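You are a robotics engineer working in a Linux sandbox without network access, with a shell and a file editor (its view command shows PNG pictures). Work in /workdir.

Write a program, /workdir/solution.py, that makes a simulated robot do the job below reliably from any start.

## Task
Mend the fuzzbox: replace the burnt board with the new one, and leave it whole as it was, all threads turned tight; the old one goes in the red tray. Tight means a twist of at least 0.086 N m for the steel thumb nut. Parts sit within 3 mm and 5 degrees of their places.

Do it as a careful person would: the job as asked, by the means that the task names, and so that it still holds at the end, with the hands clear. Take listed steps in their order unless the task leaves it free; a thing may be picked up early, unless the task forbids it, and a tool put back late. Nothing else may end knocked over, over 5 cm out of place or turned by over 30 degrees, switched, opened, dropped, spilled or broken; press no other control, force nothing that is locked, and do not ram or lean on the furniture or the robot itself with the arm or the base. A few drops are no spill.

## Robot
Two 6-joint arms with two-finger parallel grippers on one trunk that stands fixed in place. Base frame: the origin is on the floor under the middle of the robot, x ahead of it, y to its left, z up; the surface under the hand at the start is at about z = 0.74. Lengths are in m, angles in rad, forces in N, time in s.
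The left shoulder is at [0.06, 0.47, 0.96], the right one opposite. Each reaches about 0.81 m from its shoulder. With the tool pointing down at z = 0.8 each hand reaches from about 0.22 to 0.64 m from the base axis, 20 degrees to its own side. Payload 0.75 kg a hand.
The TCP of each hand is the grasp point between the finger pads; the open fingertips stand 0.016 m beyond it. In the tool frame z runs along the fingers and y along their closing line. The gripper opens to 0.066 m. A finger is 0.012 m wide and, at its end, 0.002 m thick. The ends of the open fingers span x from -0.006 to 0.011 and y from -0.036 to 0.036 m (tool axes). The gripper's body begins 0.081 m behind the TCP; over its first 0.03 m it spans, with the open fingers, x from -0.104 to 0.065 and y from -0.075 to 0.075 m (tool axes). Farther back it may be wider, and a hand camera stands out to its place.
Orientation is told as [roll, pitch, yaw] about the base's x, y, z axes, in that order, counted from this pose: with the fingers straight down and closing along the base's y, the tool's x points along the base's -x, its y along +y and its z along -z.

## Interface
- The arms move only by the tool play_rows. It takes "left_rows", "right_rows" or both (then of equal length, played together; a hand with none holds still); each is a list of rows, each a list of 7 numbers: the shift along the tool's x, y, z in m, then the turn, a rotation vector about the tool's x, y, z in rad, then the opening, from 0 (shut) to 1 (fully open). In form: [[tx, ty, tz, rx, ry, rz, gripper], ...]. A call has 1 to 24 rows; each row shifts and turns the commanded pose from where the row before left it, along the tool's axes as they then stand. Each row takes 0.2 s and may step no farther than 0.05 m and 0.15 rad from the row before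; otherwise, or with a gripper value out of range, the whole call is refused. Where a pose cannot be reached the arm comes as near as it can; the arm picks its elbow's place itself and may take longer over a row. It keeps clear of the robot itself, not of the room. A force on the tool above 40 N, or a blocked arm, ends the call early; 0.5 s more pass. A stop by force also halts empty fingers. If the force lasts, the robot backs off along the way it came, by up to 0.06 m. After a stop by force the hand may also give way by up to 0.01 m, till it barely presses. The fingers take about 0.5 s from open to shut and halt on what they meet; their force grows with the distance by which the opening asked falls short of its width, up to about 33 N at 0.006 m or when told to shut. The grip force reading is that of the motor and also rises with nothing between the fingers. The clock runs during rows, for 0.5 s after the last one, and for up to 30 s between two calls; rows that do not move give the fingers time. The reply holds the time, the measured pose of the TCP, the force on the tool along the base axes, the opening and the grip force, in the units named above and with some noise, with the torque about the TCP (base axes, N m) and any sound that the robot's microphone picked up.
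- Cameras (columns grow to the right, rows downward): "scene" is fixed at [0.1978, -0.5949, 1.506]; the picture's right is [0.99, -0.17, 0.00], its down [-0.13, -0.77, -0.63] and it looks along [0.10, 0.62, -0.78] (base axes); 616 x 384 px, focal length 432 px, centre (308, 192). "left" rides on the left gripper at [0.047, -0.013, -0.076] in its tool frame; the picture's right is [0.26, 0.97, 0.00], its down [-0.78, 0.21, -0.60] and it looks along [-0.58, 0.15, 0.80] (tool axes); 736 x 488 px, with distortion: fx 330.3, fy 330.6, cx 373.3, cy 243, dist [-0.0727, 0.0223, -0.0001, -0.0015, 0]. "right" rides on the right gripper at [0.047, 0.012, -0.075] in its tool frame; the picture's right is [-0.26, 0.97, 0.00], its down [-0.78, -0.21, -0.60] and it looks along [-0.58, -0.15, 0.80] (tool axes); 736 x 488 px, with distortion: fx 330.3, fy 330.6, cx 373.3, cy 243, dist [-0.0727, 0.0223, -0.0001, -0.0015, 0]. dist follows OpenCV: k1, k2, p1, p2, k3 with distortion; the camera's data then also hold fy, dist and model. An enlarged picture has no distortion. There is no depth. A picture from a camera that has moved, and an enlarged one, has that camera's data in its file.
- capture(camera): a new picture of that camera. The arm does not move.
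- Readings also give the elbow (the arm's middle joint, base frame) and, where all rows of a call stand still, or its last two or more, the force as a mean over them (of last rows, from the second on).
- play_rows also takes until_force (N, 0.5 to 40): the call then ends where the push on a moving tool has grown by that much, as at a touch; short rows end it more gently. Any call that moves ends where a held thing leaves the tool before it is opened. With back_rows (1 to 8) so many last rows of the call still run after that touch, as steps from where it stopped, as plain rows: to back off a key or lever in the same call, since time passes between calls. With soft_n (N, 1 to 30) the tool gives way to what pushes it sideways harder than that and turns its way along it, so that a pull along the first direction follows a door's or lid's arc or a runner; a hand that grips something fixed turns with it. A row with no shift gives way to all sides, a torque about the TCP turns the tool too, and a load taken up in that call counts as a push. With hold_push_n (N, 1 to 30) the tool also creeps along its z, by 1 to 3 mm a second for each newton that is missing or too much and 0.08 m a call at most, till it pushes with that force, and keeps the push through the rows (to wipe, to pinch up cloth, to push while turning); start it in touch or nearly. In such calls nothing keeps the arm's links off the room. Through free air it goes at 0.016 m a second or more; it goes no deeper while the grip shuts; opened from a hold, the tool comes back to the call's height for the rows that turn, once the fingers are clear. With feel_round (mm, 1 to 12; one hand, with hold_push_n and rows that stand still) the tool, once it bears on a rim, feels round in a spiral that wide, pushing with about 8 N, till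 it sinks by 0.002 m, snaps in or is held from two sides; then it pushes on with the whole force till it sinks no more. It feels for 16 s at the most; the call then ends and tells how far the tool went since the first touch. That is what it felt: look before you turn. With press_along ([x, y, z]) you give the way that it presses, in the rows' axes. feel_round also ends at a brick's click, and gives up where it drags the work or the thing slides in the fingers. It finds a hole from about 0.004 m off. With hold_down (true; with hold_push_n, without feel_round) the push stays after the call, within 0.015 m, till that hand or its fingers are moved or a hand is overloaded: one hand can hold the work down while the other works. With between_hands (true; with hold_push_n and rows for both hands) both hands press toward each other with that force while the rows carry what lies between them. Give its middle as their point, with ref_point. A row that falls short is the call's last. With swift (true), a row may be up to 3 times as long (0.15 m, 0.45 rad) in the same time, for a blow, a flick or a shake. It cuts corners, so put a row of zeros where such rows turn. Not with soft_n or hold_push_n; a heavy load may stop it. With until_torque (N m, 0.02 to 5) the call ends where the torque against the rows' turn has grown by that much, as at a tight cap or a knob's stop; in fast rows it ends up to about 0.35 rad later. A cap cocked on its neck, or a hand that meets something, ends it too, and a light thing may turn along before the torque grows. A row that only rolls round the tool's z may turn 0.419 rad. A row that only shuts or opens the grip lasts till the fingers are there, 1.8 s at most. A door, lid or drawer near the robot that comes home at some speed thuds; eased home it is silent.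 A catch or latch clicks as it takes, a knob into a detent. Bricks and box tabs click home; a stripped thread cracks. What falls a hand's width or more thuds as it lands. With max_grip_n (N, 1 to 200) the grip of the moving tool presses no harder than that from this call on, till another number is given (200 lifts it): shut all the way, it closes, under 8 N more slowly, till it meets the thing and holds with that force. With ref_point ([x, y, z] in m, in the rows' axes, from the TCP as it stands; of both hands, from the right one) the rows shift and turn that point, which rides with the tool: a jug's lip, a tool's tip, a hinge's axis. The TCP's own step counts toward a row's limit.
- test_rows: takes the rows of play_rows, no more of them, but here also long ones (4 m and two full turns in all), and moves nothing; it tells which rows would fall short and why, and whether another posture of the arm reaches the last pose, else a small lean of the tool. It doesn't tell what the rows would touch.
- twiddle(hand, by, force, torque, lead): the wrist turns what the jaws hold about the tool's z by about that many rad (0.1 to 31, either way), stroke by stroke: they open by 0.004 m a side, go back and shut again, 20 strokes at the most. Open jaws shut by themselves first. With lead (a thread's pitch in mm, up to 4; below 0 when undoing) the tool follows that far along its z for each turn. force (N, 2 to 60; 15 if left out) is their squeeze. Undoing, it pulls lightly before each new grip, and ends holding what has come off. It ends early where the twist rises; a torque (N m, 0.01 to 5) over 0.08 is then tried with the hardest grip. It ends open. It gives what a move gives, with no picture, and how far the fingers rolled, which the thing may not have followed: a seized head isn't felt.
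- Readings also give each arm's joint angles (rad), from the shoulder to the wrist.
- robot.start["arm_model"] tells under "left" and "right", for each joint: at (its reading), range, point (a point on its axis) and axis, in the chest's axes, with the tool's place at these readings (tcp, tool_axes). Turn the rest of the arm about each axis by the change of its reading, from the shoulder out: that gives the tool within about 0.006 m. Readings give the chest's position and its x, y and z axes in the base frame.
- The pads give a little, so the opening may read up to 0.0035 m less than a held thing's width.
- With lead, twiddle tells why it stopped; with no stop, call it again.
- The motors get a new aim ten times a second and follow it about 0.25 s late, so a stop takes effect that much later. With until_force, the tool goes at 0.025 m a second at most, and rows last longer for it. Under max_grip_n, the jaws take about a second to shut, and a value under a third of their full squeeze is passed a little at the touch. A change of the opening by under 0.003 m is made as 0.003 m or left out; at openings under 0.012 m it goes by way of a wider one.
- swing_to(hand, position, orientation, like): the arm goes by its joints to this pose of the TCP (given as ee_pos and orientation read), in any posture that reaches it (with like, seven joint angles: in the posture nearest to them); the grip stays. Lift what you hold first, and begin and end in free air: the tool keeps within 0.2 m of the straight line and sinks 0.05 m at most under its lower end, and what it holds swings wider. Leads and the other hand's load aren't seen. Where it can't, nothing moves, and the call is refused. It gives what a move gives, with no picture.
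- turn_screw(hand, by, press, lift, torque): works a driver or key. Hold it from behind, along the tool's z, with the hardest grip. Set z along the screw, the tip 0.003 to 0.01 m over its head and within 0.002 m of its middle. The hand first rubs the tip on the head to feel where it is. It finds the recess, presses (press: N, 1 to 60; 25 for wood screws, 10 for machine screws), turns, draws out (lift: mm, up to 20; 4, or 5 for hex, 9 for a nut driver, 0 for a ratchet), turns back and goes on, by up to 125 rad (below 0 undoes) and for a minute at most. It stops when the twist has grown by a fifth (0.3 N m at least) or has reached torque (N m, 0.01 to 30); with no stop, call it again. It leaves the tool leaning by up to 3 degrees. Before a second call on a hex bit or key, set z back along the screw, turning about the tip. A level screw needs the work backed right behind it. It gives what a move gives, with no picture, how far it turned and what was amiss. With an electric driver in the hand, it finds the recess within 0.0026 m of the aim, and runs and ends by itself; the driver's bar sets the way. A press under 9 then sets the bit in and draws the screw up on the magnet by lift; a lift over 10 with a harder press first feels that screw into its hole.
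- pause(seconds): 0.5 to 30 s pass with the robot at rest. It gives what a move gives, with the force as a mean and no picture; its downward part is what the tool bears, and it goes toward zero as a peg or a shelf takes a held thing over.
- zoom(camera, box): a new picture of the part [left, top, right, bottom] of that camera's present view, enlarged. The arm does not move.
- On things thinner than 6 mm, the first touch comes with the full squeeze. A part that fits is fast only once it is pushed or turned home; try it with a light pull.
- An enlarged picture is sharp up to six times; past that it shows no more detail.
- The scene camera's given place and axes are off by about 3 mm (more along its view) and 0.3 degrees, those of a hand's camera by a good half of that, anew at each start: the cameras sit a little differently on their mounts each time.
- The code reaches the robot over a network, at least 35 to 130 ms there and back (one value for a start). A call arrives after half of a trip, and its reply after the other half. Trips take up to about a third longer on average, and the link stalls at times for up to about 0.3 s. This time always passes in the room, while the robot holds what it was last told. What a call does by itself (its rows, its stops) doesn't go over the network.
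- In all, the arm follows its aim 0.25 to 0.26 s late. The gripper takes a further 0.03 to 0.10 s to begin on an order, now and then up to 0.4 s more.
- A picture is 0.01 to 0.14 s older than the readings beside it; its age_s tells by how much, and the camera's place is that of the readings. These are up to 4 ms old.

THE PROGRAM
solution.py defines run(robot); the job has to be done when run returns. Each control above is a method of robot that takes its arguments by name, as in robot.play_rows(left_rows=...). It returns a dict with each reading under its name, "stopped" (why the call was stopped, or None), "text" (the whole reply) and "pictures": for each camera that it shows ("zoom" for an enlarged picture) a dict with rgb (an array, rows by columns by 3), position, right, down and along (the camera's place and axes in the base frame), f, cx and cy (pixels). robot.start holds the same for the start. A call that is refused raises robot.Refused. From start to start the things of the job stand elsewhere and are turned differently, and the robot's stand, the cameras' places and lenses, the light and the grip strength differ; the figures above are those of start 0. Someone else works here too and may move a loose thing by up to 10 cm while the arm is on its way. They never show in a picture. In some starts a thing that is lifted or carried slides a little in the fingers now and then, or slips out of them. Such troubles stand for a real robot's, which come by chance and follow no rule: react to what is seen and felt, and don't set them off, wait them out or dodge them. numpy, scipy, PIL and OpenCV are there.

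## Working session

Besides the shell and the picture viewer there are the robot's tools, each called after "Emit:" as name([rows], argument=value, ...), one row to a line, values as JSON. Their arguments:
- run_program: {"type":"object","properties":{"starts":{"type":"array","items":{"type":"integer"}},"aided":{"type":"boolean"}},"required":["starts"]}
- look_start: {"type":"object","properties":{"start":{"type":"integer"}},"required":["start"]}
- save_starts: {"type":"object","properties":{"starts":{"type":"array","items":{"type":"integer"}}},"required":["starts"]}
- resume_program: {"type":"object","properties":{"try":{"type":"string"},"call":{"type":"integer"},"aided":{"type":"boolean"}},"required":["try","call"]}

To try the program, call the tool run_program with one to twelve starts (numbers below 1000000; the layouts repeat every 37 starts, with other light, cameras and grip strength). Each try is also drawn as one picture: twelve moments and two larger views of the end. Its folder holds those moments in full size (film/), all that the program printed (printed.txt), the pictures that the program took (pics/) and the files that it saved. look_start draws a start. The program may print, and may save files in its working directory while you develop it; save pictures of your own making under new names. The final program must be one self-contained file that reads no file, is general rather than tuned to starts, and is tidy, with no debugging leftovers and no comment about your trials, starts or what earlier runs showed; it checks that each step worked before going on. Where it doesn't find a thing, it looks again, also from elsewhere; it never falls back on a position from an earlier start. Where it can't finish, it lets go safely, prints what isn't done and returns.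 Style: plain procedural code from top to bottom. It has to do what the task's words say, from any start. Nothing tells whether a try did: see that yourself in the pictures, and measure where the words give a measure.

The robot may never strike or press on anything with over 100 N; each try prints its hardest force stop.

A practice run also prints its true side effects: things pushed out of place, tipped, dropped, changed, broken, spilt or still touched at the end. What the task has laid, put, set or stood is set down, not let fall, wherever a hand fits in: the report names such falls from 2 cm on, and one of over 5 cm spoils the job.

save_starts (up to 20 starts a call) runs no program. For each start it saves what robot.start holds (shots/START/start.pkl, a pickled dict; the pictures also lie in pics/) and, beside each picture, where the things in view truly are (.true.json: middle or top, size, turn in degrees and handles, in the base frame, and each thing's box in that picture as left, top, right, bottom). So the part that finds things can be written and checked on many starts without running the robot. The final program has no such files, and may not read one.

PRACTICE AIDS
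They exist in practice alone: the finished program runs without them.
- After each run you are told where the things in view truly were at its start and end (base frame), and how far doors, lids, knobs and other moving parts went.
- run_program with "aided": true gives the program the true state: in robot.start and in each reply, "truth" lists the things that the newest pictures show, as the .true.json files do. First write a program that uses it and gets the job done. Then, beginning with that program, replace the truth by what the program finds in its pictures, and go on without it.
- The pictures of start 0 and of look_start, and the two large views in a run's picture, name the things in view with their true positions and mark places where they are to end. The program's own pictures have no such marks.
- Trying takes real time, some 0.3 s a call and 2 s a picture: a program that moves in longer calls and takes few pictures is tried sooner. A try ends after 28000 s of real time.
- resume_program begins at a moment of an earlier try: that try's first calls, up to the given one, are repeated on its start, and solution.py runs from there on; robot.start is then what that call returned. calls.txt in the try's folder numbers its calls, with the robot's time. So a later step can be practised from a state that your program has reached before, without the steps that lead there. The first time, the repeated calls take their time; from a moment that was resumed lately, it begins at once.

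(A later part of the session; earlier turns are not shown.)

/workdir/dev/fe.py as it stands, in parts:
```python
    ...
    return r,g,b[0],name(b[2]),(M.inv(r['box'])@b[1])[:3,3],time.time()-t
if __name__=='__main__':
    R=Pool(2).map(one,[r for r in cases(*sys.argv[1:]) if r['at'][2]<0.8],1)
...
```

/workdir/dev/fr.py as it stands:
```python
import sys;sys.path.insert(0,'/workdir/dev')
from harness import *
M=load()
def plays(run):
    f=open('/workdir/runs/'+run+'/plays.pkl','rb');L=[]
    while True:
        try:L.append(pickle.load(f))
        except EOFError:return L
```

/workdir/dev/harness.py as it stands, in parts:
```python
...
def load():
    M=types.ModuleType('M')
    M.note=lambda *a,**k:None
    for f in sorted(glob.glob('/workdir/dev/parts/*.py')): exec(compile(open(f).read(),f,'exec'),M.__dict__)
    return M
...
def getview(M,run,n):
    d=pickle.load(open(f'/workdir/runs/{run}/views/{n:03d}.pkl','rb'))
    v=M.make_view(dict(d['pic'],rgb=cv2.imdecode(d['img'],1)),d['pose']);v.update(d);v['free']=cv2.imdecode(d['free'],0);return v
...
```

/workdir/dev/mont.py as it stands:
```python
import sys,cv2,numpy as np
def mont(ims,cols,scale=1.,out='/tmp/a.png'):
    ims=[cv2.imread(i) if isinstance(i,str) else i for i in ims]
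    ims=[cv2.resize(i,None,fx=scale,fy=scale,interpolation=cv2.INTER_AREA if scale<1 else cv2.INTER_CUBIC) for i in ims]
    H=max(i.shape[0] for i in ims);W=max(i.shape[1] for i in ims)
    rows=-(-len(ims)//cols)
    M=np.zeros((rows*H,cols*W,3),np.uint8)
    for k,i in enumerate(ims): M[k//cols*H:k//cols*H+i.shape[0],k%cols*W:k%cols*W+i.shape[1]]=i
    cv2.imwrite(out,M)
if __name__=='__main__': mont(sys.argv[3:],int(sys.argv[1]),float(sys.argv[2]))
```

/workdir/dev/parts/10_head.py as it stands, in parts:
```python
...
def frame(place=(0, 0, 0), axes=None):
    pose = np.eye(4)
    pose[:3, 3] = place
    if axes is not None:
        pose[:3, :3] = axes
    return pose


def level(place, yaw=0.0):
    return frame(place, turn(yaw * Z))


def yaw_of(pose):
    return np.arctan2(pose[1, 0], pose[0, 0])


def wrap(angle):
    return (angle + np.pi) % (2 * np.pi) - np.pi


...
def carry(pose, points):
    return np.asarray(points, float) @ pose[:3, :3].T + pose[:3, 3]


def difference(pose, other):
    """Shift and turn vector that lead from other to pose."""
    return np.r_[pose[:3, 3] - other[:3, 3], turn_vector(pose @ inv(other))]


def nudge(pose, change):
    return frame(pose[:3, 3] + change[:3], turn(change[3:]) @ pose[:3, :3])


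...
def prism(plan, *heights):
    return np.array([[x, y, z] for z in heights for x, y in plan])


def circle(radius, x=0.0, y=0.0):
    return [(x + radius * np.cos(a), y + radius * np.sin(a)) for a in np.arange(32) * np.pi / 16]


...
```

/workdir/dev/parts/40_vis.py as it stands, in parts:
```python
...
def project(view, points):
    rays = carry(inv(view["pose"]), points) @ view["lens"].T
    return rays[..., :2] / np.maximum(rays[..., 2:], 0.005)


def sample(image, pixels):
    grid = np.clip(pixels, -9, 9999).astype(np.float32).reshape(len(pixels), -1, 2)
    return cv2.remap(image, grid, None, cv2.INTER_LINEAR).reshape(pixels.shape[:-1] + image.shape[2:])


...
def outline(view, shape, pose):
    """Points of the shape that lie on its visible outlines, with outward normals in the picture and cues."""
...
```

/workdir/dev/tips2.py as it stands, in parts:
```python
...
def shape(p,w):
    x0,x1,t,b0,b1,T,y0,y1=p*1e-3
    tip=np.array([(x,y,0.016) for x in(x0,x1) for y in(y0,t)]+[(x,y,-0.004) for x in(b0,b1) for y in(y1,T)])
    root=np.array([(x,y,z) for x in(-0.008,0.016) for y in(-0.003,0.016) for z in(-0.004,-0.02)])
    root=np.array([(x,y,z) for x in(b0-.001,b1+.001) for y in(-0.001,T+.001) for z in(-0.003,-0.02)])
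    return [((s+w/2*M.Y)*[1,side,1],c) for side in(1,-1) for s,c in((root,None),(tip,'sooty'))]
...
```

Emit:
run_program(starts=[3,4,5,6,9,10,11,13], aided=true)

```text
start 3: the program ran to its end; ended at 1461 s after 957 calls; force stops 0; side effects: fuzz burnt was dropped, not set down; picture: runs/048_start3/film.png
truly, at the start (base frame, m): fuzzbox case middle [0.367, 0.067, 0.769], turned -103.0 degrees; fuzzbox cover middle [0.367, 0.067, 0.793], turned -103.0 degrees; new board middle [0.383, 0.364, 0.756], turned -109.0 degrees; steel thumb nut middle [0.366, 0.126, 0.789], turned -103.0 degrees; steel thumb nut middle [0.34, 0.015, 0.789], turned -103.0 degrees; cream pedal knob middle [0.409, 0.082, 0.793], turned -103.0 degrees; cream pedal knob middle [0.398, 0.035, 0.793], turned -103.0 degrees; red tray top [0.326, -0.176, 0.744], turned -59.0 degrees; blue spares tray middle [0.383, 0.364, 0.746], turned -109.0 degrees; red tray middle [0.326, -0.176, 0.752], turned -59.0 degrees; fuzzbox leaflet middle [0.647, 0.099, 0.873], turned -94.0 degrees; red patch lead middle [0.692, 0.43, 0.748]
truly, at the end (base frame, m): fuzzbox case middle [0.37, 0.049, 0.769], turned -102.0 degrees; fuzzbox cover middle [0.495, 0.516, 0.753], turned -32.0 degrees; new board middle [0.357, 0.221, 0.752], turned 82.0 degrees; steel thumb nut middle [0.451, 0.221, 0.746], turned 117.0 degrees; cream pedal knob middle [0.306, 0.243, 0.748], turned -82.0 degrees; cream pedal knob middle [0.365, 0.261, 0.748], turned -127.0 degrees; burnt board middle [0.394, -0.073, 0.752], turned -27.0 degrees; red tray top [0.326, -0.176, 0.744], turned -59.0 degrees; blue spares tray middle [0.383, 0.364, 0.746], turned -109.0 degrees; red tray middle [0.326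, -0.176, 0.752], turned -59.0 degrees; yellow plug middle [0.671, -0.366, 0.751], turned 0.0 degrees
Trouble: the fingers missed the burnt board
Trouble: the fingers missed the burnt board
Trouble: the new board was not found
Trouble: the new board was not found

start 4: the program ran to its end; ended at 1684 s after 1075 calls; force stops 0; side effects: none; picture: runs/048_start4/film.png
truly, at the start (base frame, m): fuzzbox case middle [0.355, 0.114, 0.769], turned -72.0 degrees; fuzzbox cover middle [0.355, 0.114, 0.793], turned -72.0 degrees; new board middle [0.402, 0.414, 0.756], turned -66.0 degrees; steel thumb nut middle [0.324, 0.164, 0.789], turned -72.0 degrees; steel thumb nut middle [0.36, 0.056, 0.789], turned -72.0 degrees; cream pedal knob middle [0.384, 0.149, 0.793], turned -72.0 degrees; cream pedal knob middle [0.399, 0.103, 0.793], turned -72.0 degrees; red tray top [0.39, -0.202, 0.744], turned -91.0 degrees; red tray middle [0.39, -0.202, 0.752], turned -91.0 degrees; fuzzbox leaflet middle [0.618, 0.123, 0.873], turned -94.0 degrees; blue spares tray middle [0.402, 0.414, 0.746], turned -66.0 degrees; yellow patch lead middle [0.641, -0.21, 0.748]; yellow plug middle [0.621, -0.316, 0.751], turned 0.0 degrees; black cable mat middle [0.68, -0.235, 0.742], turned -90.0 degrees
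truly, at the end (base frame, m): fuzzbox case middle [0.379, 0.043, 0.769], turned -94.0 degrees; fuzzbox cover middle [0.346, 0.166, 0.78], turned -82.0 degrees; new board middle [0.338, 0.058, 0.773], turned -93.0 degrees; steel thumb nut middle [0.291, 0.384, 0.746], turned 135.0 degrees; steel thumb nut middle [0.285, -0.154, 0.746], turned 121.0 degrees; cream pedal knob middle [0.441, 0.277, 0.748], turned -57.0 degrees; cream pedal knob middle [0.461, 0.186, 0.748], turned -80.0 degrees; burnt board middle [0.361, 0.041, 0.766], turned -95.0 degrees; red tray top [0.39, -0.202, 0.744], turned -91.0 degrees; blue spares tray middle [0.402, 0.414, 0.746], turned -66.0 degrees; red tray middle [0.39, -0.202, 0.752], turned -91.0 degrees; yellow plug middle [0.621, -0.316, 0.751], turned 0.0 degrees; red patch lead middle [0.642, 0.48, 0.748]; yellow plug middle [0.661, -0.316, 0.751], turned 0.0 degrees; fuzzbox leaflet middle [0.618, 0.123, 0.873], turned -94.0 degrees; yellow patch lead middle [0.641, -0.21, 0.748]
Trouble: the burnt board is no longer where it was
Trouble: the burnt board is no longer where it was
Trouble: the new board was not found
Trouble: the new board was not found
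Trouble: the cover is no longer where it was
Trouble: the cover was not found
Trouble: the cover was not found

start 5: the program ran to its end; ended at 1268 s after 829 calls; force stops 0; side effects: none; picture: runs/048_start5/film.png
truly, at the start (base frame, m): fuzzbox case middle [0.42, -0.045, 0.769], turned -90.0 degrees; fuzzbox cover middle [0.42, -0.045, 0.793], turned -90.0 degrees; new board middle [0.327, 0.264, 0.756], turned -101.0 degrees; steel thumb nut middle [0.406, 0.012, 0.789], turned -90.0 degrees; steel thumb nut middle [0.406, -0.102, 0.789], turned -90.0 degrees; cream pedal knob middle [0.458, -0.021, 0.793], turned -90.0 degrees; cream pedal knob middle [0.458, -0.069, 0.793], turned -90.0 degrees; red tray top [0.375, -0.354, 0.744], turned -87.0 degrees; red tray middle [0.375, -0.354, 0.752], turned -87.0 degrees; blue spares tray middle [0.327, 0.264, 0.746], turned -101.0 degrees; yellow patch lead middle [0.691, -0.36, 0.748]; yellow plug middle [0.671, -0.466, 0.751], turned 0.0 degrees; fuzzbox leaflet middle [0.662, -0.011, 0.873], turned -92.0 degrees; black cable mat middle [0.73, -0.385, 0.742], turned -90.0 degrees; yellow plug middle [0.711, -0.466, 0.751], turned 0.0 degrees; green patch lead middle [0.769, -0.36, 0.748]
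truly, at the end (base frame, m): fuzzbox case middle [0.398, -0.04, 0.769], turned -99.0 degrees; fuzzbox cover middle [0.432, 0.075, 0.784], turned -75.0 degrees; new board middle [0.347, 0.119, 0.755], turned -129.0 degrees; steel thumb nut middle [0.336, 0.136, 0.747], turned 97.0 degrees; steel thumb nut middle [0.281, -0.153, 0.746], turned 121.0 degrees; cream pedal knob middle [0.338, -0.214, 0.748], turned -86.0 degrees; burnt board middle [0.388, -0.055, 0.77], turned -106.0 degrees; red tray top [0.375, -0.354, 0.744], turned -87.0 degrees; red tray middle [0.375, -0.354, 0.752], turned -87.0 degrees; blue spares tray middle [0.327, 0.264, 0.746], turned -101.0 degrees; red plug middle [0.671, 0.436, 0.751], turned 0.0 degrees; yellow plug middle [0.671, -0.466, 0.751], turned 0.0 degrees; red patch lead middle [0.692, 0.33, 0.748]
Trouble: the burnt board is no longer where it was
Trouble: the burnt board is no longer where it was
Trouble: the new board was not found
Trouble: the new board was not found
Trouble: the cover is no longer where it was
Trouble: the cover is no longer where it was

start 6: the program ran to its end; ended at 1689 s after 1120 calls; force stops 0; side effects: none; picture: runs/048_start6/film.png
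truly, at the start (base frame, m): fuzzbox case middle [0.471, -0.04, 0.769], turned -73.0 degrees; fuzzbox cover middle [0.471, -0.04, 0.793], turned -73.0 degrees; new board middle [0.388, 0.227, 0.756], turned -104.0 degrees; steel thumb nut middle [0.441, 0.011, 0.789], turned -73.0 degrees; steel thumb nut middle [0.474, -0.098, 0.789], turned -73.0 degrees; cream pedal knob middle [0.5, -0.006, 0.793], turned -73.0 degrees; cream pedal knob middle [0.514, -0.052, 0.793], turned -73.0 degrees; red tray top [0.392, -0.266, 0.744], turned -96.0 degrees; red tray middle [0.392, -0.266, 0.752], turned -96.0 degrees; blue spares tray middle [0.388, 0.227, 0.746], turned -104.0 degrees; fuzzbox leaflet middle [0.684, -0.02, 0.873], turned -90.0 degrees
truly, at the end (base frame, m): fuzzbox case middle [0.402, -0.042, 0.769], turned -97.0 degrees; fuzzbox cover middle [0.348, 0.418, 0.753], turned -91.0 degrees; steel thumb nut middle [0.32, 0.102, 0.746], turned 109.0 degrees; steel thumb nut middle [0.289, -0.395, 0.746], turned 85.0 degrees; cream pedal knob middle [0.288, -0.16, 0.748], turned -89.0 degrees; cream pedal knob middle [0.283, -0.237, 0.748], turned -92.0 degrees; red tray top [0.392, -0.266, 0.744], turned -96.0 degrees; red tray middle [0.392, -0.266, 0.752], turned -96.0 degrees; blue spares tray middle [0.388, 0.227, 0.746], turned -104.0 degrees
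Trouble: the burnt board was not found
Trouble: the burnt board was not found
Trouble: the new board was not found
Trouble: the new board was not found
Trouble: the left hand was stopped: stopped in row 4 (left hand): the held thing left the tool; the commanded pose is now the measured one

start 9: the program ran to its end; ended at 1317 s after 861 calls; force stops 0; side effects: none; picture: runs/048_start9/film.png
truly, at the start (base frame, m): fuzzbox case middle [0.326, 0.006, 0.769], turned -75.0 degrees; fuzzbox cover middle [0.326, 0.006, 0.793], turned -75.0 degrees; new board middle [0.278, 0.297, 0.756], turned -106.0 degrees; steel thumb nut middle [0.298, 0.057, 0.789], turned -75.0 degrees; steel thumb nut middle [0.327, -0.053, 0.789], turned -75.0 degrees; cream pedal knob middle [0.357, 0.039, 0.793], turned -75.0 degrees; cream pedal knob middle [0.369, -0.008, 0.793], turned -75.0 degrees; red tray top [0.34, -0.292, 0.744], turned -68.0 degrees; red tray middle [0.34, -0.292, 0.752], turned -68.0 degrees; blue spares tray middle [0.278, 0.297, 0.746], turned -106.0 degrees; fuzzbox leaflet middle [0.584, 0.034, 0.873], turned -90.0 degrees; yellow patch lead middle [0.641, -0.31, 0.748]; yellow plug middle [0.621, -0.416, 0.751], turned 0.0 degrees; black cable mat middle [0.68, -0.335, 0.742], turned -90.0 degrees; yellow plug middle [0.661, -0.416, 0.751], turned 0.0 degrees; green patch lead middle [0.719, -0.31, 0.748]
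truly, at the end (base frame, m): fuzzbox case middle [0.38, 0.013, 0.769], turned -97.0 degrees; fuzzbox cover middle [0.394, 0.152, 0.779], turned -95.0 degrees; new board middle [0.342, 0.033, 0.769], turned -97.0 degrees; steel thumb nut middle [0.39, 0.208, 0.748], turned 111.0 degrees; steel thumb nut middle [0.385, -0.143, 0.746], turned 115.0 degrees; cream pedal knob middle [0.32, 0.153, 0.748], turned -89.0 degrees; cream pedal knob middle [0.313, -0.152, 0.748], turned -92.0 degrees; burnt board middle [0.361, 0.016, 0.761], turned -97.0 degrees; red tray top [0.34, -0.292, 0.744], turned -68.0 degrees; blue spares tray middle [0.278, 0.297, 0.746], turned -106.0 degrees; red tray middle [0.34, -0.292, 0.752], turned -68.0 degrees; yellow plug middle [0.621, -0.416, 0.751], turned 0.0 degrees; red plug middle [0.621, 0.486, 0.751], turned 0.0 degrees; red patch lead middle [0.642, 0.38, 0.748]; yellow patch lead middle [0.641, -0.31, 0.748]; yellow plug middle [0.661, -0.416, 0.751], turned 0.0 degrees
Trouble: the burnt board is no longer where it was
Trouble: the burnt board is no longer where it was
Trouble: the new board was not found
Trouble: the new board was not found
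Trouble: the cover is no longer where it was
Trouble: the cover is no longer where it was

start 10: the program ran to its end; ended at 1215 s after 784 calls; force stops 0; side effects: none; picture: runs/048_start10/film.png
truly, at the start (base frame, m): fuzzbox case middle [0.384, -0.001, 0.769], turned -97.0 degrees; fuzzbox cover middle [0.384, -0.001, 0.793], turned -97.0 degrees; new board middle [0.311, 0.288, 0.756], turned -122.0 degrees; steel thumb nut middle [0.378, 0.057, 0.789], turned -97.0 degrees; steel thumb nut middle [0.363, -0.056, 0.789], turned -97.0 degrees; cream pedal knob middle [0.425, 0.018, 0.793], turned -97.0 degrees; cream pedal knob middle [0.419, -0.03, 0.793], turned -97.0 degrees; red tray top [0.266, -0.239, 0.744], turned -82.0 degrees; red tray middle [0.266, -0.239, 0.752], turned -82.0 degrees; blue spares tray middle [0.311, 0.288, 0.746], turned -122.0 degrees; fuzzbox leaflet middle [0.614, 0.04, 0.873], turned -99.0 degrees; yellow patch lead middle [0.641, -0.31, 0.748]; yellow plug middle [0.621, -0.416, 0.751], turned 0.0 degrees; black cable mat middle [0.68, -0.335, 0.742], turned -90.0 degrees; yellow plug middle [0.661, -0.416, 0.751], turned 0.0 degrees; green patch lead middle [0.719, -0.31, 0.748]
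truly, at the end (base frame, m): fuzzbox case middle [0.381, -0.006, 0.769], turned -97.0 degrees; fuzzbox cover middle [0.378, -0.012, 0.812], turned -99.0 degrees; new board middle [0.349, 0.041, 0.786], turned -98.0 degrees; steel thumb nut middle [0.356, 0.144, 0.746], turned 112.0 degrees; steel thumb nut middle [0.388, -0.263, 0.746], turned 82.0 degrees; cream pedal knob middle [0.285, 0.136, 0.748], turned -81.0 degrees; cream pedal knob middle [0.379, -0.185, 0.748], turned -91.0 degrees; burnt board middle [0.361, -0.004, 0.761], turned -97.0 degrees; red tray top [0.266, -0.239, 0.744], turned -82.0 degrees; blue spares tray middle [0.311, 0.287, 0.746], turned -122.0 degrees; red tray middle [0.266, -0.239, 0.752], turned -82.0 degrees; yellow plug middle [0.621, -0.416, 0.751], turned 0.0 degrees; red plug middle [0.621, 0.486, 0.751], turned 0.0 degrees; red patch lead middle [0.642, 0.38, 0.748]; yellow patch lead middle [0.641, -0.31, 0.748]; yellow plug middle [0.661, -0.416, 0.751], turned 0.0 degrees
Trouble: the burnt board is no longer where it was
Trouble: the burnt board is no longer where it was
Trouble: the new board was not found
Trouble: the new board was not found
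Trouble: the left hand met something on its way down
Trouble: the left hand met something on its way down

start 11: the program ran to its end; ended at 1499 s after 1002 calls; force stops 0; side effects: none; picture: runs/048_start11/film.png
truly, at the start (base frame, m): fuzzbox case middle [0.346, 0.043, 0.769], turned -67.0 degrees; fuzzbox cover middle [0.346, 0.043, 0.793], turned -67.0 degrees; new board middle [0.386, 0.328, 0.756], turned -67.0 degrees; steel thumb nut middle [0.31, 0.09, 0.789], turned -67.0 degrees; steel thumb nut middle [0.355, -0.015, 0.789], turned -67.0 degrees; cream pedal knob middle [0.371, 0.08, 0.793], turned -67.0 degrees; cream pedal knob middle [0.39, 0.035, 0.793], turned -67.0 degrees; red tray top [0.273, -0.167, 0.744], turned -104.0 degrees; red tray middle [0.273, -0.167, 0.752], turned -104.0 degrees; blue spares tray middle [0.386, 0.328, 0.746], turned -67.0 degrees; fuzzbox leaflet middle [0.621, 0.096, 0.873], turned -92.0 degrees
truly, at the end (base frame, m): fuzzbox case middle [0.377, 0.044, 0.769], turned -96.0 degrees; fuzzbox cover middle [0.378, 0.176, 0.787], turned -81.0 degrees; new board middle [0.346, 0.089, 0.784], turned -100.0 degrees; steel thumb nut middle [0.284, 0.168, 0.746], turned 117.0 degrees; cream pedal knob middle [0.291, 0.232, 0.748], turned -87.0 degrees; burnt board middle [0.28, -0.066, 0.755], turned -103.0 degrees; red tray top [0.272, -0.168, 0.744], turned -104.0 degrees; blue spares tray middle [0.386, 0.328, 0.746], turned -68.0 degrees; red tray middle [0.272, -0.168, 0.752], turned -104.0 degrees; yellow plug middle [0.621, -0.366, 0.751], turned 0.0 degrees; red patch lead middle [0.642, 0.43, 0.748]; yellow plug middle [0.661, -0.366, 0.751], turned 0.0 degrees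; yellow patch lead middle [0.641, -0.26, 0.748]; black cable mat middle [0.68, -0.285, 0.742], turned -90.0 degrees; green plug middle [0.699, -0.366, 0.751], turned 0.0 degrees
Trouble: the burnt board was not found
Trouble: the burnt board was not found
Trouble: the new board was not found
Trouble: the new board was not found
Trouble: the cover was not found
Trouble: the cover was not found

start 13: the program ran to its end; ended at 1745 s after 1116 calls; force stops 0; side effects: none; picture: runs/048_start13/film.png
truly, at the start (base frame, m): fuzzbox case middle [0.352, 0.002, 0.769], turned -58.0 degrees; fuzzbox cover middle [0.352, 0.002, 0.793], turned -58.0 degrees; new board middle [0.364, 0.326, 0.756], turned -70.0 degrees; steel thumb nut middle [0.31, 0.043, 0.789], turned -58.0 degrees; steel thumb nut middle [0.37, -0.054, 0.789], turned -58.0 degrees; cream pedal knob middle [0.372, 0.042, 0.793], turned -58.0 degrees; cream pedal knob middle [0.397, 0.001, 0.793], turned -58.0 degrees; red tray top [0.322, -0.244, 0.744], turned -74.0 degrees; red tray middle [0.322, -0.244, 0.752], turned -74.0 degrees; fuzzbox leaflet middle [0.59, 0.022, 0.873], turned -91.0 degrees; blue spares tray middle [0.364, 0.326, 0.746], turned -70.0 degrees
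truly, at the end (base frame, m): fuzzbox case middle [0.377, 0.008, 0.769], turned -95.0 degrees; fuzzbox cover middle [0.464, 0.483, 0.753], turned -35.0 degrees; new board middle [0.344, 0.056, 0.787], turned -94.0 degrees; steel thumb nut middle [0.388, 0.183, 0.746], turned 113.0 degrees; steel thumb nut middle [0.45, -0.24, 0.746], turned 97.0 degrees; cream pedal knob middle [0.287, 0.202, 0.748], turned -98.0 degrees; cream pedal knob middle [0.424, -0.157, 0.748], turned -115.0 degrees; burnt board middle [0.356, 0.001, 0.766], turned -97.0 degrees; red tray top [0.322, -0.244, 0.744], turned -74.0 degrees; blue spares tray middle [0.363, 0.325, 0.746], turned -70.0 degrees; red tray middle [0.322, -0.244, 0.752], turned -74.0 degrees; yellow plug middle [0.621, -0.416, 0.751], turned 0.0 degrees; red plug middle [0.621, 0.486, 0.751], turned 0.0 degrees; yellow patch lead middle [0.641, -0.31, 0.748]; red patch lead middle [0.642, 0.38, 0.748]; yellow plug middle [0.661, -0.416, 0.751], turned 0.0 degrees
Trouble: the burnt board was not found
Trouble: the burnt board was not found
Trouble: the new board was not found
Trouble: the new board was not found
Trouble: the fingers missed the cover
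```

```bash
cd /workdir/runs; for d in 048*; do echo "## $d"; grep "^DROP\|^RESULT" $d/log.txt | sed 's/the //; s/  */ /g' | awk '/^DROP/{printf "%s", $0} /^RESULT/{print " =>", $(NF-2)}' | sed 's/DROP //; s/\[0\.[0-9]*, [^]]*\] tilt/tilt/'; done
```

```text
## 048_start10
burnt board from [ 0.001 -0.021 0.046] to [-0.005 -0.018 -0.023] tilt 0 views [499, 502, 505] => False
new board from [-0.162 -0.07 0.011] to [-0.167 -0.07 -0.026] tilt 3 views [552, 555, 558] => True
new board from [-0.043 -0.034 0.028] to [-0.046 -0.037 0.002] tilt 39 views [606, 609, 612] => False
cover from [-0. -0.005 0.042] to [-0.004 -0.003 0.028] tilt 4 views [753, 756, 759] => False
## 048_start11
burnt board from [ 0.124 -0.055 0.03 ] to [ 0.115 -0.083 -0.028] tilt 152 views [566, 569, 572] => False
new board from [-0.189 -0.021 -0.004] to [-0.196 -0.021 -0.028] tilt 6 views [647, 650, 653] => True
new board from [-0.187 -0.017 -0.003] to [-0.197 -0.016 -0.028] tilt 6 views [702, 705, 708] => True
new board from [-0.059 -0.021 0.031] to [-0.053 -0.035 -0. ] tilt 44 views [756, 759, 762] => False
cover from [-0.096 -0.005 0.034] to [-0.137 -0.016 0.004] tilt 30 views [885, 888, 891] => False
## 048_start13
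burnt board from [ 0.004 -0.019 0.026] to [ 0.004 -0.023 -0.018] tilt 0 views [554, 557, 560] => False
new board from [-0.16 -0.029 0.015] to [-0.18 -0.038 -0.03 ] tilt 12 views [701, 704, 707] => True
new board from [-0.06 -0.023 0.03 ] to [-0.057 -0.032 0.006] tilt 38 views [764, 767, 770] => False
cover from [-0.003 -0.001 0.045] to [-0. -0.001 0.022] tilt 11 views [917, 920, 923] => True
cover from [-0.355 -0.016 -0.001] to [-0.358 -0.021 -0.019] tilt 0 views [989, 992, 995] => True
cover from [-0.2 -0.009 0.025] to [-0.19 -0.006 -0.018] tilt 1 views [1044, 1047, 1050] => True
cover from [-0.032 -0.003 0.031] to [-0.483 0.043 -0.031] tilt 0 views [1109, 1112, 1115] => True
## 048_start3
burnt board from [ 0.145 -0.007 0.029] to [ 0.113 0.044 -0.032] tilt 180 views [557, 560, 563] => False
new board from [-0.072 -0.026 0.03 ] to [-0.171 -0.053 -0.032] tilt 179 views [628, 631, 634] => False
cover from [-0.188 -0.027 0.039] to [-0.185 -0.029 -0.009] tilt 7 views [757, 760, 763] => True
cover from [-0.343 -0.054 0. ] to [-0.342 -0.059 -0.019] tilt 0 views [813, 816, 819] => True
cover from [-0.221 -0.032 0.008] to [-0.217 -0.033 -0.01 ] tilt 9 views [869, 872, 875] => True
cover from [-0.003 -0.001 0.045] to [-0.004 -0.008 0.025] tilt 3 views [925, 928, 931] => True
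## 048_start4
burnt board from [ 0.004 -0.018 0.048] to [ 0. -0.017 -0.018] tilt 0 views [576, 579, 582] => False
new board from [-0.257 -0.026 -0.004] to [-0.256 -0.028 -0.03 ] tilt 9 views [629, 632, 635] => True
new board from [-0.018 -0.022 0.029] to [-0.015 -0.041 -0.011] tilt 44 views [684, 687, 690] => False
cover from [-0.044 -0.02 0.03 ] to [-0.048 -0.125 -0.031] tilt 0 views [836, 839, 842] => True
cover from [-0.074 -0.029 0.031] to [-0.123 -0.042 -0.004] tilt 23 views [916, 919, 922] => False
## 048_start5
burnt board from [ 0.017 -0.017 0.03 ] to [ 0.027 -0.005 -0.013] tilt 22 views [574, 577, 580] => False
new board from [-0.138 -0.068 0.032] to [-0.14 -0.062 -0.027] tilt 23 views [654, 657, 660] => False
cover from [-0.084 -0.005 0.036] to [-0.108 0.023 0.001] tilt 20 views [734, 737, 740] => False
## 048_start6
burnt board from [ 0.056 -0.012 0.031] to [ 0.044 0.006 -0.003] tilt 41 views [554, 557, 560] => False
new board from [-0.102 -0.031 0.03 ] to [-0.121 -0.01 -0.031] tilt 0 views [682, 685, 688] => True
new board from [-0.045 -0.027 0.03 ] to [-0.027 -0.033 -0.006] tilt 38 views [745, 748, 751] => False
cover from [-0.272 -0.067 -0.001] to [-0.27 -0.065 -0.018] tilt 0 views [892, 895, 898] => True
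cover from [-0.314 -0.08 -0.003] to [-0.311 -0.078 -0.018] tilt 0 views [947, 950, 953] => True
cover from [-0.031 -0.008 0.03 ] to [-0.022 -0.017 0.024] tilt 12 views [1002, 1005, 1008] => True
cover from [-0.018 -0.008 0.027] to [-0.014 -0.011 0.024] tilt 11 views [1059, 1062, 1065] => True
## 048_start9
burnt board from [ 0.003 -0.02 0.027] to [-0.003 -0.016 -0.023] tilt 0 views [558, 561, 564] => False
new board from [-0.016 -0.028 0.027] to [-0.018 -0.036 -0.015] tilt 36 views [611, 614, 617] => False
cover from [-0.001 -0.003 0.029] to [-0.004 0. 0.025] tilt 3 views [746, 749, 752] => True
cover from [-0.132 -0.004 0.032] to [-0.143 0. -0.005] tilt 12 views [802, 805, 808] => False
```

```bash
cd /workdir/dev; cat > bg.py <<'E'
from fr import *
import glob
from mont import mont
def cases(*prefixes):
    out=[]
    for p in prefixes:
      for d in sorted(glob.glob('/workdir/runs/'+p+'*')):
        if not os.path.exists(d+'/big.pkl'): continue
        f=open(d+'/big.pkl','rb')
        while True:
            try:c=pickle.load(f)
            except EOFError:break
            c['run']=os.path.basename(d);b=[t for t in c['truth'] if t['name']=='fuzzbox case' and 'centre' in t]
            c['off']=np.r_[c['box'][:2,3]-b[0]['centre'][:2],0] if b else np.zeros(3);c['c']=c['t']['centre']+c['off'];out.append(c)
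    return out
def views(c): return [getview(M,c['run'],n) for n in c['n']]
def crop(v,c,r=110,pose=None,shape=None,txt=''):
    im=np.clip(v['rgb'][:,:,::-1],0,255).astype(np.uint8).copy()
    if pose is not None:
        for u in M.project(v,M.carry(pose,M.outline(v,shape,pose)[0])): cv2.circle(im,tuple(np.round(u*16).astype(int)),10,(0,255,255),-1,cv2.LINE_AA,4)
    u=M.project(v,c['c']);im=cv2.resize(cv2.getRectSubPix(im,(2*r,2*r),tuple(map(float,u))),(260,260))
    cv2.putText(im,txt,(3,14),0,.45,(255,255,0),1);return im
E
python3 - <<'E'
from bg import *
C=cases('048');ims=[]
for i,c in enumerate(C):
    if 'burnt' in c['part'] or i in(2,8,29,30):
        ims+=[crop(v,c,150 if 'cover' in c['part'] else 85,txt='%d t%s'%(i,c['t']['tilt'])) for v in views(c)]
mont(ims,6,1.0)
E
```

```text
(no output)
```

View /tmp/a.png

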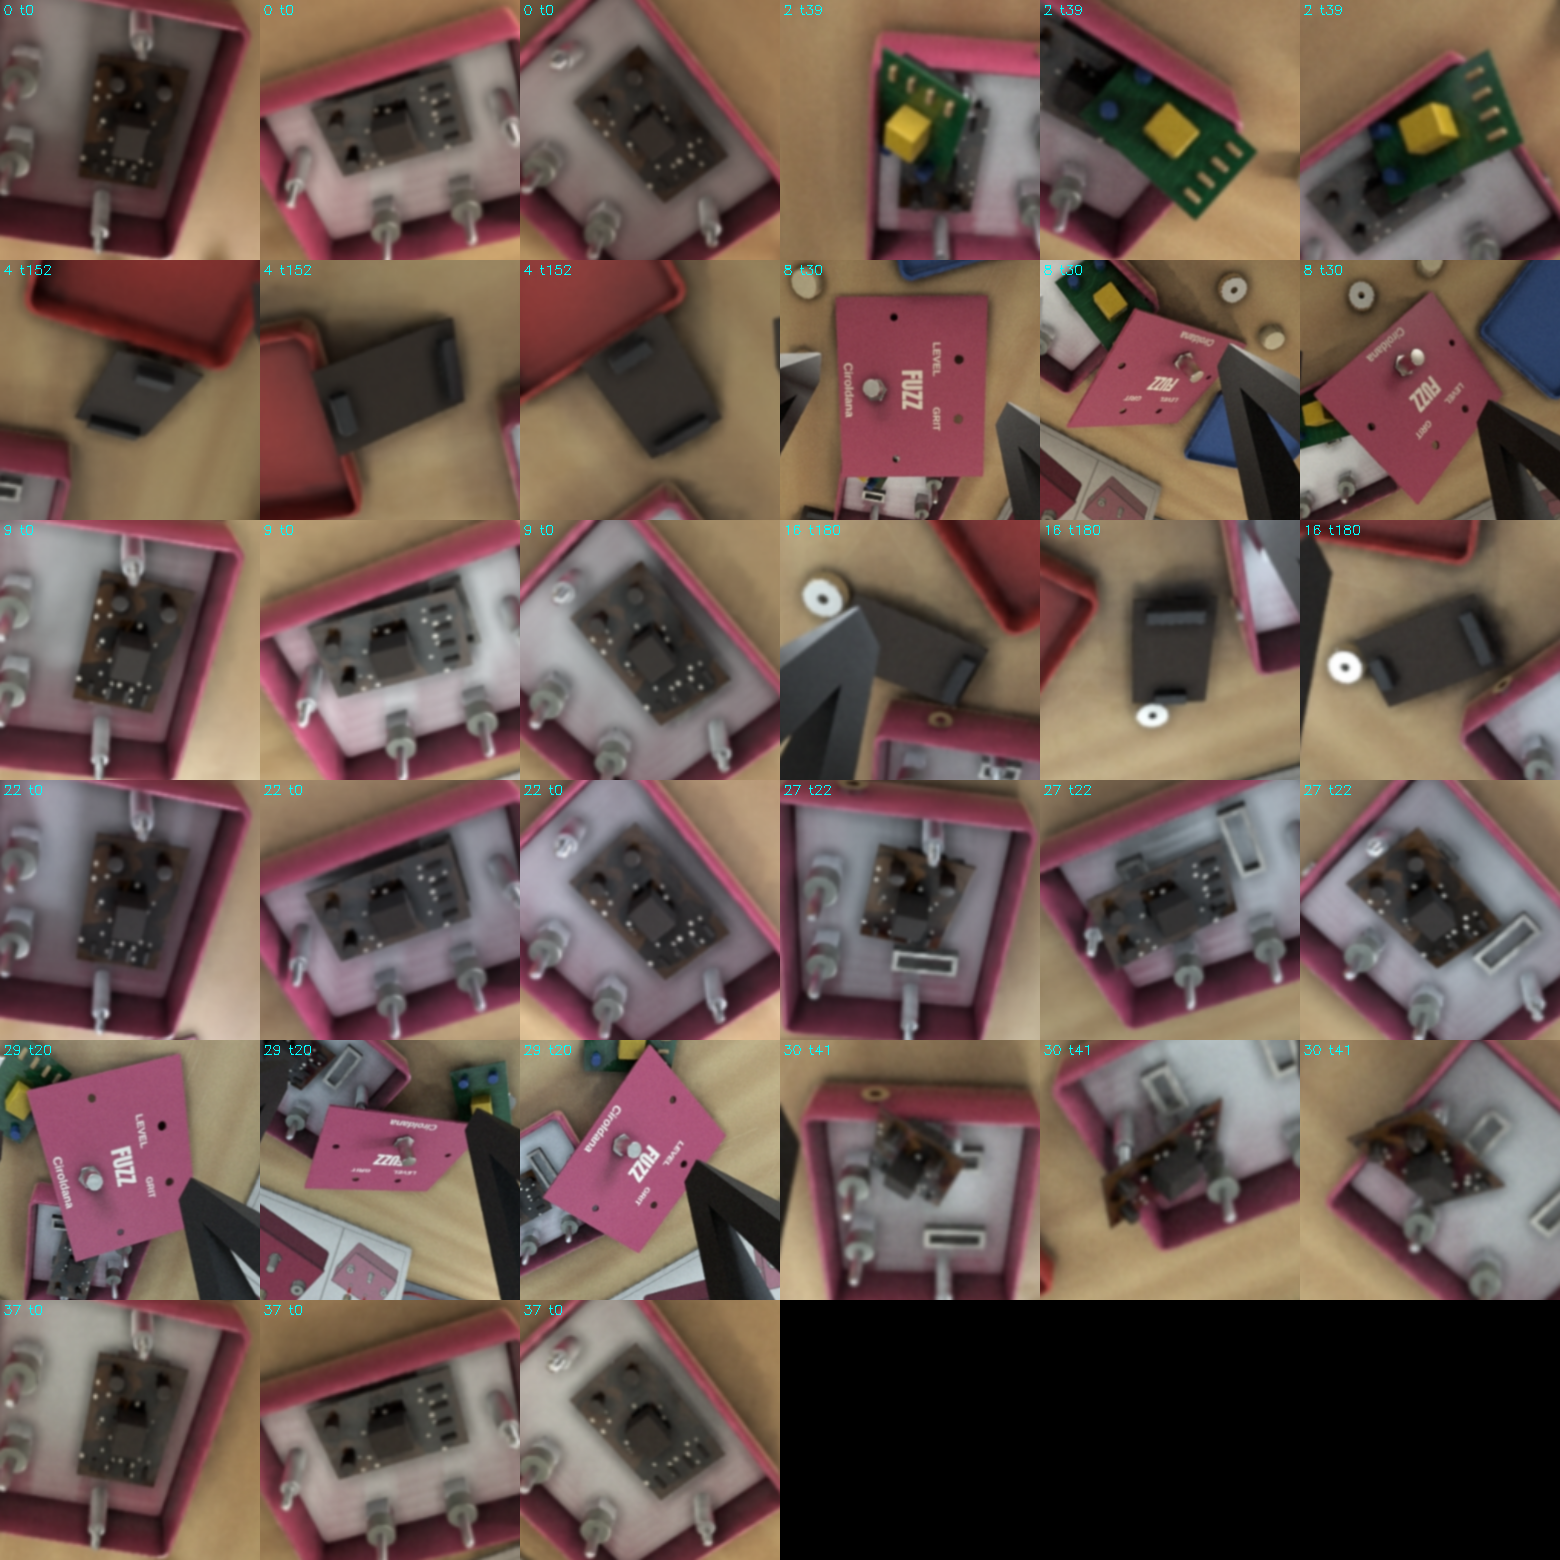

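```bash
cd /workdir/dev; nproc; python3 -c "import scipy;print(scipy.__version__)"; cat > be.py <<'E'
from bg import *
from scipy.optimize import differential_evolution
globals().update({k:v for k,v in M.__dict__.items() if k[:2]!='__'})
COL={'the cover':(165,60,105),'the new board':(25,80,45),'the burnt board':(52,48,44)}
def likeness(view,colour):
    step=np.log((view['rgb']+12)/(np.array(colour,np.float32)+12))
    light=step.mean(-1,keepdims=True)
    return 1/(1+(np.square((step-light)/0.3).sum(-1)+np.square(light[...,0]/0.55))**2)
def scan_plate(views,part,place,span,seed=0):
    plate=part.shape[-1][0];half=np.r_[part.size,0]/2
    ring=prism([(x,y) for x,y in product(np.linspace(-1,1,7),repeat=2) if max(abs(x),abs(y))==1],0)
    points=np.vstack([ring*half*0.6,ring*(half-0.002),ring*(half+0.003)]);weights=np.repeat([0.5,0.5,-1],len(ring))/len(ring)
    maps=[(likeness(v,COL[part.name])-0.3)*v['free'] for v in views]
    def axes(values): return (Rotation.from_rotvec(values[3:].T*[1,1,0])*Rotation.from_rotvec(values[3:].T*Z)).as_matrix()
    def misfit(values):
        placed=points@axes(values).transpose(0,2,1)+values[:3].T[:,None]
        return -np.mean([sample(m,project(v,placed))@weights for v,m in zip(views,maps)],0)
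    bounds=[(place[0]-span,place[0]+span),(place[1]-span,place[1]+span),(TABLE,DECK+0.03),(-0.9,0.9),(-0.9,0.9),(0,np.pi)]
    r=differential_evolution(misfit,bounds,strategy='rand1bin',popsize=60,maxiter=250,mutation=(0.3,0.7),recombination=0.9,seed=seed,polish=False,updating='deferred',vectorized=True)
    return frame(r.x[:3],axes(r.x))@frame(-plate[:,2].max()*Z),-r.fun,r.nit
def agreed(views,shape,guess,slack):
    fits=[fit(v,shape,guess,slack,(8,5,3,3)) for v in views]
    w=np.array([s for _,s in fits])**4+1e-9
    pose=nudge(guess,np.average([difference(f,guess) for f,_ in fits],0,w))
    return pose,np.mean([fit(v,shape,pose,[2e-4]*6,(3,3))[1] for v in views])
def one(i):
    c=C[i];V=views(c);t0=time.time()
    part=SimpleNamespace(name=c['part'],shape={'the cover':COVER,'the new board':NEW_BOARD,'the burnt board':BURNT_BOARD}[c['part']],size=(0.145,0.12) if 'cover' in c['part'] else (0.076,0.046))
    pose,s,nit=scan_plate(V,part,c['at'][:3,3],0.15)
    F=[agreed(V,part.shape,pose@level(0*Z,y),[0.002]*3+[0.05]*3) for y in(0,np.pi)]
    p2,s2=max(F,key=lambda f:f[1])
    mid=(0,0,0.01 if 'cover' in c['part'] else 0.012)
    print(i,c['part'][4:9],'tilt',c['t']['tilt'],'| %.2f it %d tilt %.0f'%(s,nit,np.degrees(np.arccos(pose[2,2]))),((carry(pose,mid)-c['c'])*1e3).round(),'| %.2f %.2f tilt %.0f'%(s2,min(f[1] for f in F),np.degrees(np.arccos(p2[2,2]))),((carry(p2,mid)-c['c'])*1e3).round(),'dyaw %.0f'%np.degrees(wrap(yaw_of(p2)-np.radians(c['t']['yaw']))),'%.0fs'%(time.time()-t0),flush=True)
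C=cases('048')
if __name__=='__main__':
    for i in (map(int,sys.argv[1:]) if sys.argv[1:] else range(len(C))): one(i)
E
python3 be.py
```

```text
2
1.16.1
0 burnt tilt 0 | 0.46 it 98 tilt 10 [-13.   2.  24.] | 0.23 0.21 tilt 10 [-14.   3.  23.] dyaw 180 1s
1 new b tilt 3 | 0.27 it 97 tilt 7 [ 2.  2. -2.] | 0.94 0.61 tilt 4 [ 1.  2. -1.] dyaw 0 1s
2 new b tilt 39 | 0.33 it 91 tilt 42 [ 3.  1. -4.] | 0.78 0.53 tilt 40 [ 2.  1. -2.] dyaw 0 1s
3 cover tilt 4 | 0.62 it 85 tilt 4 [ 0.  1. -2.] | 0.84 0.72 tilt 4 [ 1.  1. -0.] dyaw -0 1s
4 burnt tilt 152 | 0.55 it 83 tilt 24 [-0.  4.  7.] | 0.43 0.42 tilt 25 [-1.  4.  6.] dyaw -0 1s
5 new b tilt 6 | 0.12 it 101 tilt 6 [ 2.  1. -2.] | 0.86 0.54 tilt 6 [ 2.  1. -1.] dyaw -1 1s
6 new b tilt 6 | 0.12 it 101 tilt 7 [ 2.  0. -1.] | 0.86 0.52 tilt 6 [ 2.  1. -1.] dyaw -1 1s
7 new b tilt 44 | 0.21 it 87 tilt 43 [ 2.  0. -4.] | 0.83 0.60 tilt 44 [ 0.  1. -2.] dyaw -1 1s
8 cover tilt 30 | 0.54 it 72 tilt 29 [ 2. -0. -2.] | 0.92 0.82 tilt 29 [ 2.  1. -1.] dyaw -1 1s
9 burnt tilt 0 | 0.48 it 83 tilt 5 [-1.  2. -4.] | 0.28 0.28 tilt 3 [-1.  3. -4.] dyaw 2 1s
10 new b tilt 12 | 0.46 it 67 tilt 19 [ 0.  1. -0.] | 0.94 0.63 tilt 14 [1. 1. 0.] dyaw -1 1s
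11 new b tilt 38 | 0.28 it 91 tilt 40 [ 1.  1. -3.] | 0.86 0.58 tilt 38 [-0.  1. -1.] dyaw 0 1s
12 cover tilt 11 | 0.49 it 84 tilt 10 [-1.  1. -1.] | 0.80 0.66 tilt 11 [-1.  0.  1.] dyaw -0 1s
13 cover tilt 0 | 0.59 it 67 tilt 1 [ 0. -2. -0.] | 0.92 0.83 tilt 0 [ 0. -2.  1.] dyaw -0 1s
14 cover tilt 1 | 0.59 it 76 tilt 2 [-1. -0. -1.] | 0.94 0.85 tilt 1 [-1. -1.  0.] dyaw -0 1s
15 cover tilt 0 | 0.18 it 250 tilt 51 [  62. -450.   63.] | 0.11 0.11 tilt 52 [  62. -451.   64.] dyaw -169 2s
16 burnt tilt 180 | 0.42 it 127 tilt 47 [-22.   3.  12.] | 0.26 0.24 tilt 48 [-20.   5.  13.] dyaw 179 1s
17 new b tilt 179 | 0.17 it 87 tilt 5 [1. 1. 7.] | 0.39 0.37 tilt 3 [2. 0. 8.] dyaw -1 1s
18 cover tilt 7 | 0.47 it 72 tilt 8 [ 2.  1. -1.] | 0.90 0.79 tilt 8 [ 2.  1. -0.] dyaw -0 1s
19 cover tilt 0 | 0.52 it 71 tilt 1 [ 2.  1. -3.] | 0.91 0.82 tilt 0 [ 2.  1. -0.] dyaw -0 1s
20 cover tilt 9 | 0.47 it 71 tilt 9 [ 1.  1. -1.] | 0.88 0.78 tilt 9 [ 1.  1. -0.] dyaw -0 1s
21 cover tilt 3 | 0.45 it 76 tilt 3 [ 1.  1. -2.] | 0.72 0.61 tilt 3 [ 1.  0. -0.] dyaw 0 1s
22 burnt tilt 0 | 0.50 it 77 tilt 13 [-4.  1. -3.] | 0.32 0.28 tilt 13 [-4.  2. -3.] dyaw -3 1s
23 new b tilt 9 | 0.41 it 70 tilt 6 [ 2.  2. -4.] | 0.95 0.63 tilt 8 [ 1.  2. -2.] dyaw -1 1s
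24 new b tilt 44 | 0.37 it 160 tilt 46 [11.  5. 19.] | 0.14 0.13 tilt 46 [12.  5. 19.] dyaw 178 1s
25 cover tilt 0 | 0.52 it 104 tilt 1 [-1.  4. -2.] | 0.92 0.79 tilt 0 [-0.  3. -1.] dyaw -1 1s
26 cover tilt 23 | 0.50 it 84 tilt 23 [ 1.  1. -1.] | 0.79 0.63 tilt 23 [ 1.  2. -0.] dyaw -0 1s
27 burnt tilt 22 | 0.58 it 67 tilt 17 [-2. -0. -2.] | 0.27 0.25 tilt 17 [-2.  2. -2.] dyaw 0 0s
28 new b tilt 23 | 0.21 it 90 tilt 24 [-4. -1. -2.] | 0.94 0.60 tilt 23 [-4. -1. -2.] dyaw 1 1s
29 cover tilt 20 | 0.61 it 71 tilt 20 [-3.  1. -2.] | 0.82 0.78 tilt 20 [-2.  1. -0.] dyaw 1 1s
30 burnt tilt 41 | 0.44 it 92 tilt 24 [-3. -0. -2.] | 0.29 0.26 tilt 24 [-3.  0. -2.] dyaw 176 1s
31 new b tilt 0 | 0.11 it 117 tilt 3 [ 1.  1. -4.] | 0.94 0.59 tilt 1 [ 1.  1. -1.] dyaw 0 1s
32 new b tilt 38 | 0.24 it 93 tilt 39 [ 2.  1. -5.] | 0.72 0.48 tilt 38 [ 1.  1. -2.] dyaw -0 1s
33 cover tilt 0 | 0.55 it 71 tilt 1 [-1.  1. -2.] | 0.90 0.80 tilt 0 [-1.  1. -0.] dyaw 1 1s
34 cover tilt 0 | 0.54 it 76 tilt 1 [-1.  1. -2.] | 0.92 0.83 tilt 0 [-1.  1. -1.] dyaw 0 1s
35 cover tilt 12 | 0.58 it 74 tilt 12 [ 1.  1. -3.] | 0.84 0.71 tilt 12 [ 1.  1. -1.] dyaw 1 1s
36 cover tilt 11 | 0.59 it 71 tilt 11 [ 1.  1. -2.] | 0.87 0.75 tilt 11 [ 1.  1. -1.] dyaw 0 1s
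37 burnt tilt 0 | 0.68 it 60 tilt 3 [-1. -0. -2.] | 0.67 0.67 tilt 2 [-0. -0. -1.] dyaw 0 0s
38 new b tilt 36 | 0.16 it 100 tilt 51 [22. -4.  4.] | 0.13 0.11 tilt 50 [22. -5.  4.] dyaw 15 1s
39 cover tilt 3 | 0.51 it 78 tilt 3 [-0. -1. -2.] | 0.76 0.64 tilt 3 [-1. -0.  1.] dyaw -0 1s
40 cover tilt 12 | 0.57 it 73 tilt 12 [ 1. -1.  0.] | 0.86 0.76 tilt 12 [ 1. -1.  2.] dyaw -0 1s
```

```bash
cd /workdir/dev; python3 - <<'E'
from be import *
for name in COL:
  L=[]
  for i,c in enumerate(C):
    if c['part']!=name or i==15: continue
    if c['t']['tilt']>12 and c['t']['tilt']<170: continue
    p=level(c['c']-[0,0,0.01 if 'cover' in name else 0.0024],np.radians(c['t']['yaw']))
    for v in views(c):
        px=project(v,carry(p,prism(product([-.033,-.02,.02,.033],[-.019,-.01,0,.01,.019]),0)))
        L.append(np.median(np.log(sample(v['rgb'],px)+12),0))
  L=np.array(L);l=L.mean(1,keepdims=True)
  print(name,len(L),(np.exp(L.mean(0))-12).round(),'light sd %.2f'%l.std(),(l.min()-l.mean()).round(2),(l.max()-l.mean()).round(2),'chroma sd',(L-l).std(0).round(2))
E
```

```text
the cover 45 [151.  80. 102.] light sd 0.12 -0.52 0.23 chroma sd [0.06 0.05 0.04]
the new board 21 [53. 83. 64.] light sd 0.16 -0.28 0.25 chroma sd [0.09 0.08 0.04]
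the burnt board 15 [59. 54. 50.] light sd 0.22 -0.52 0.45 chroma sd [0.06 0.01 0.05]
```

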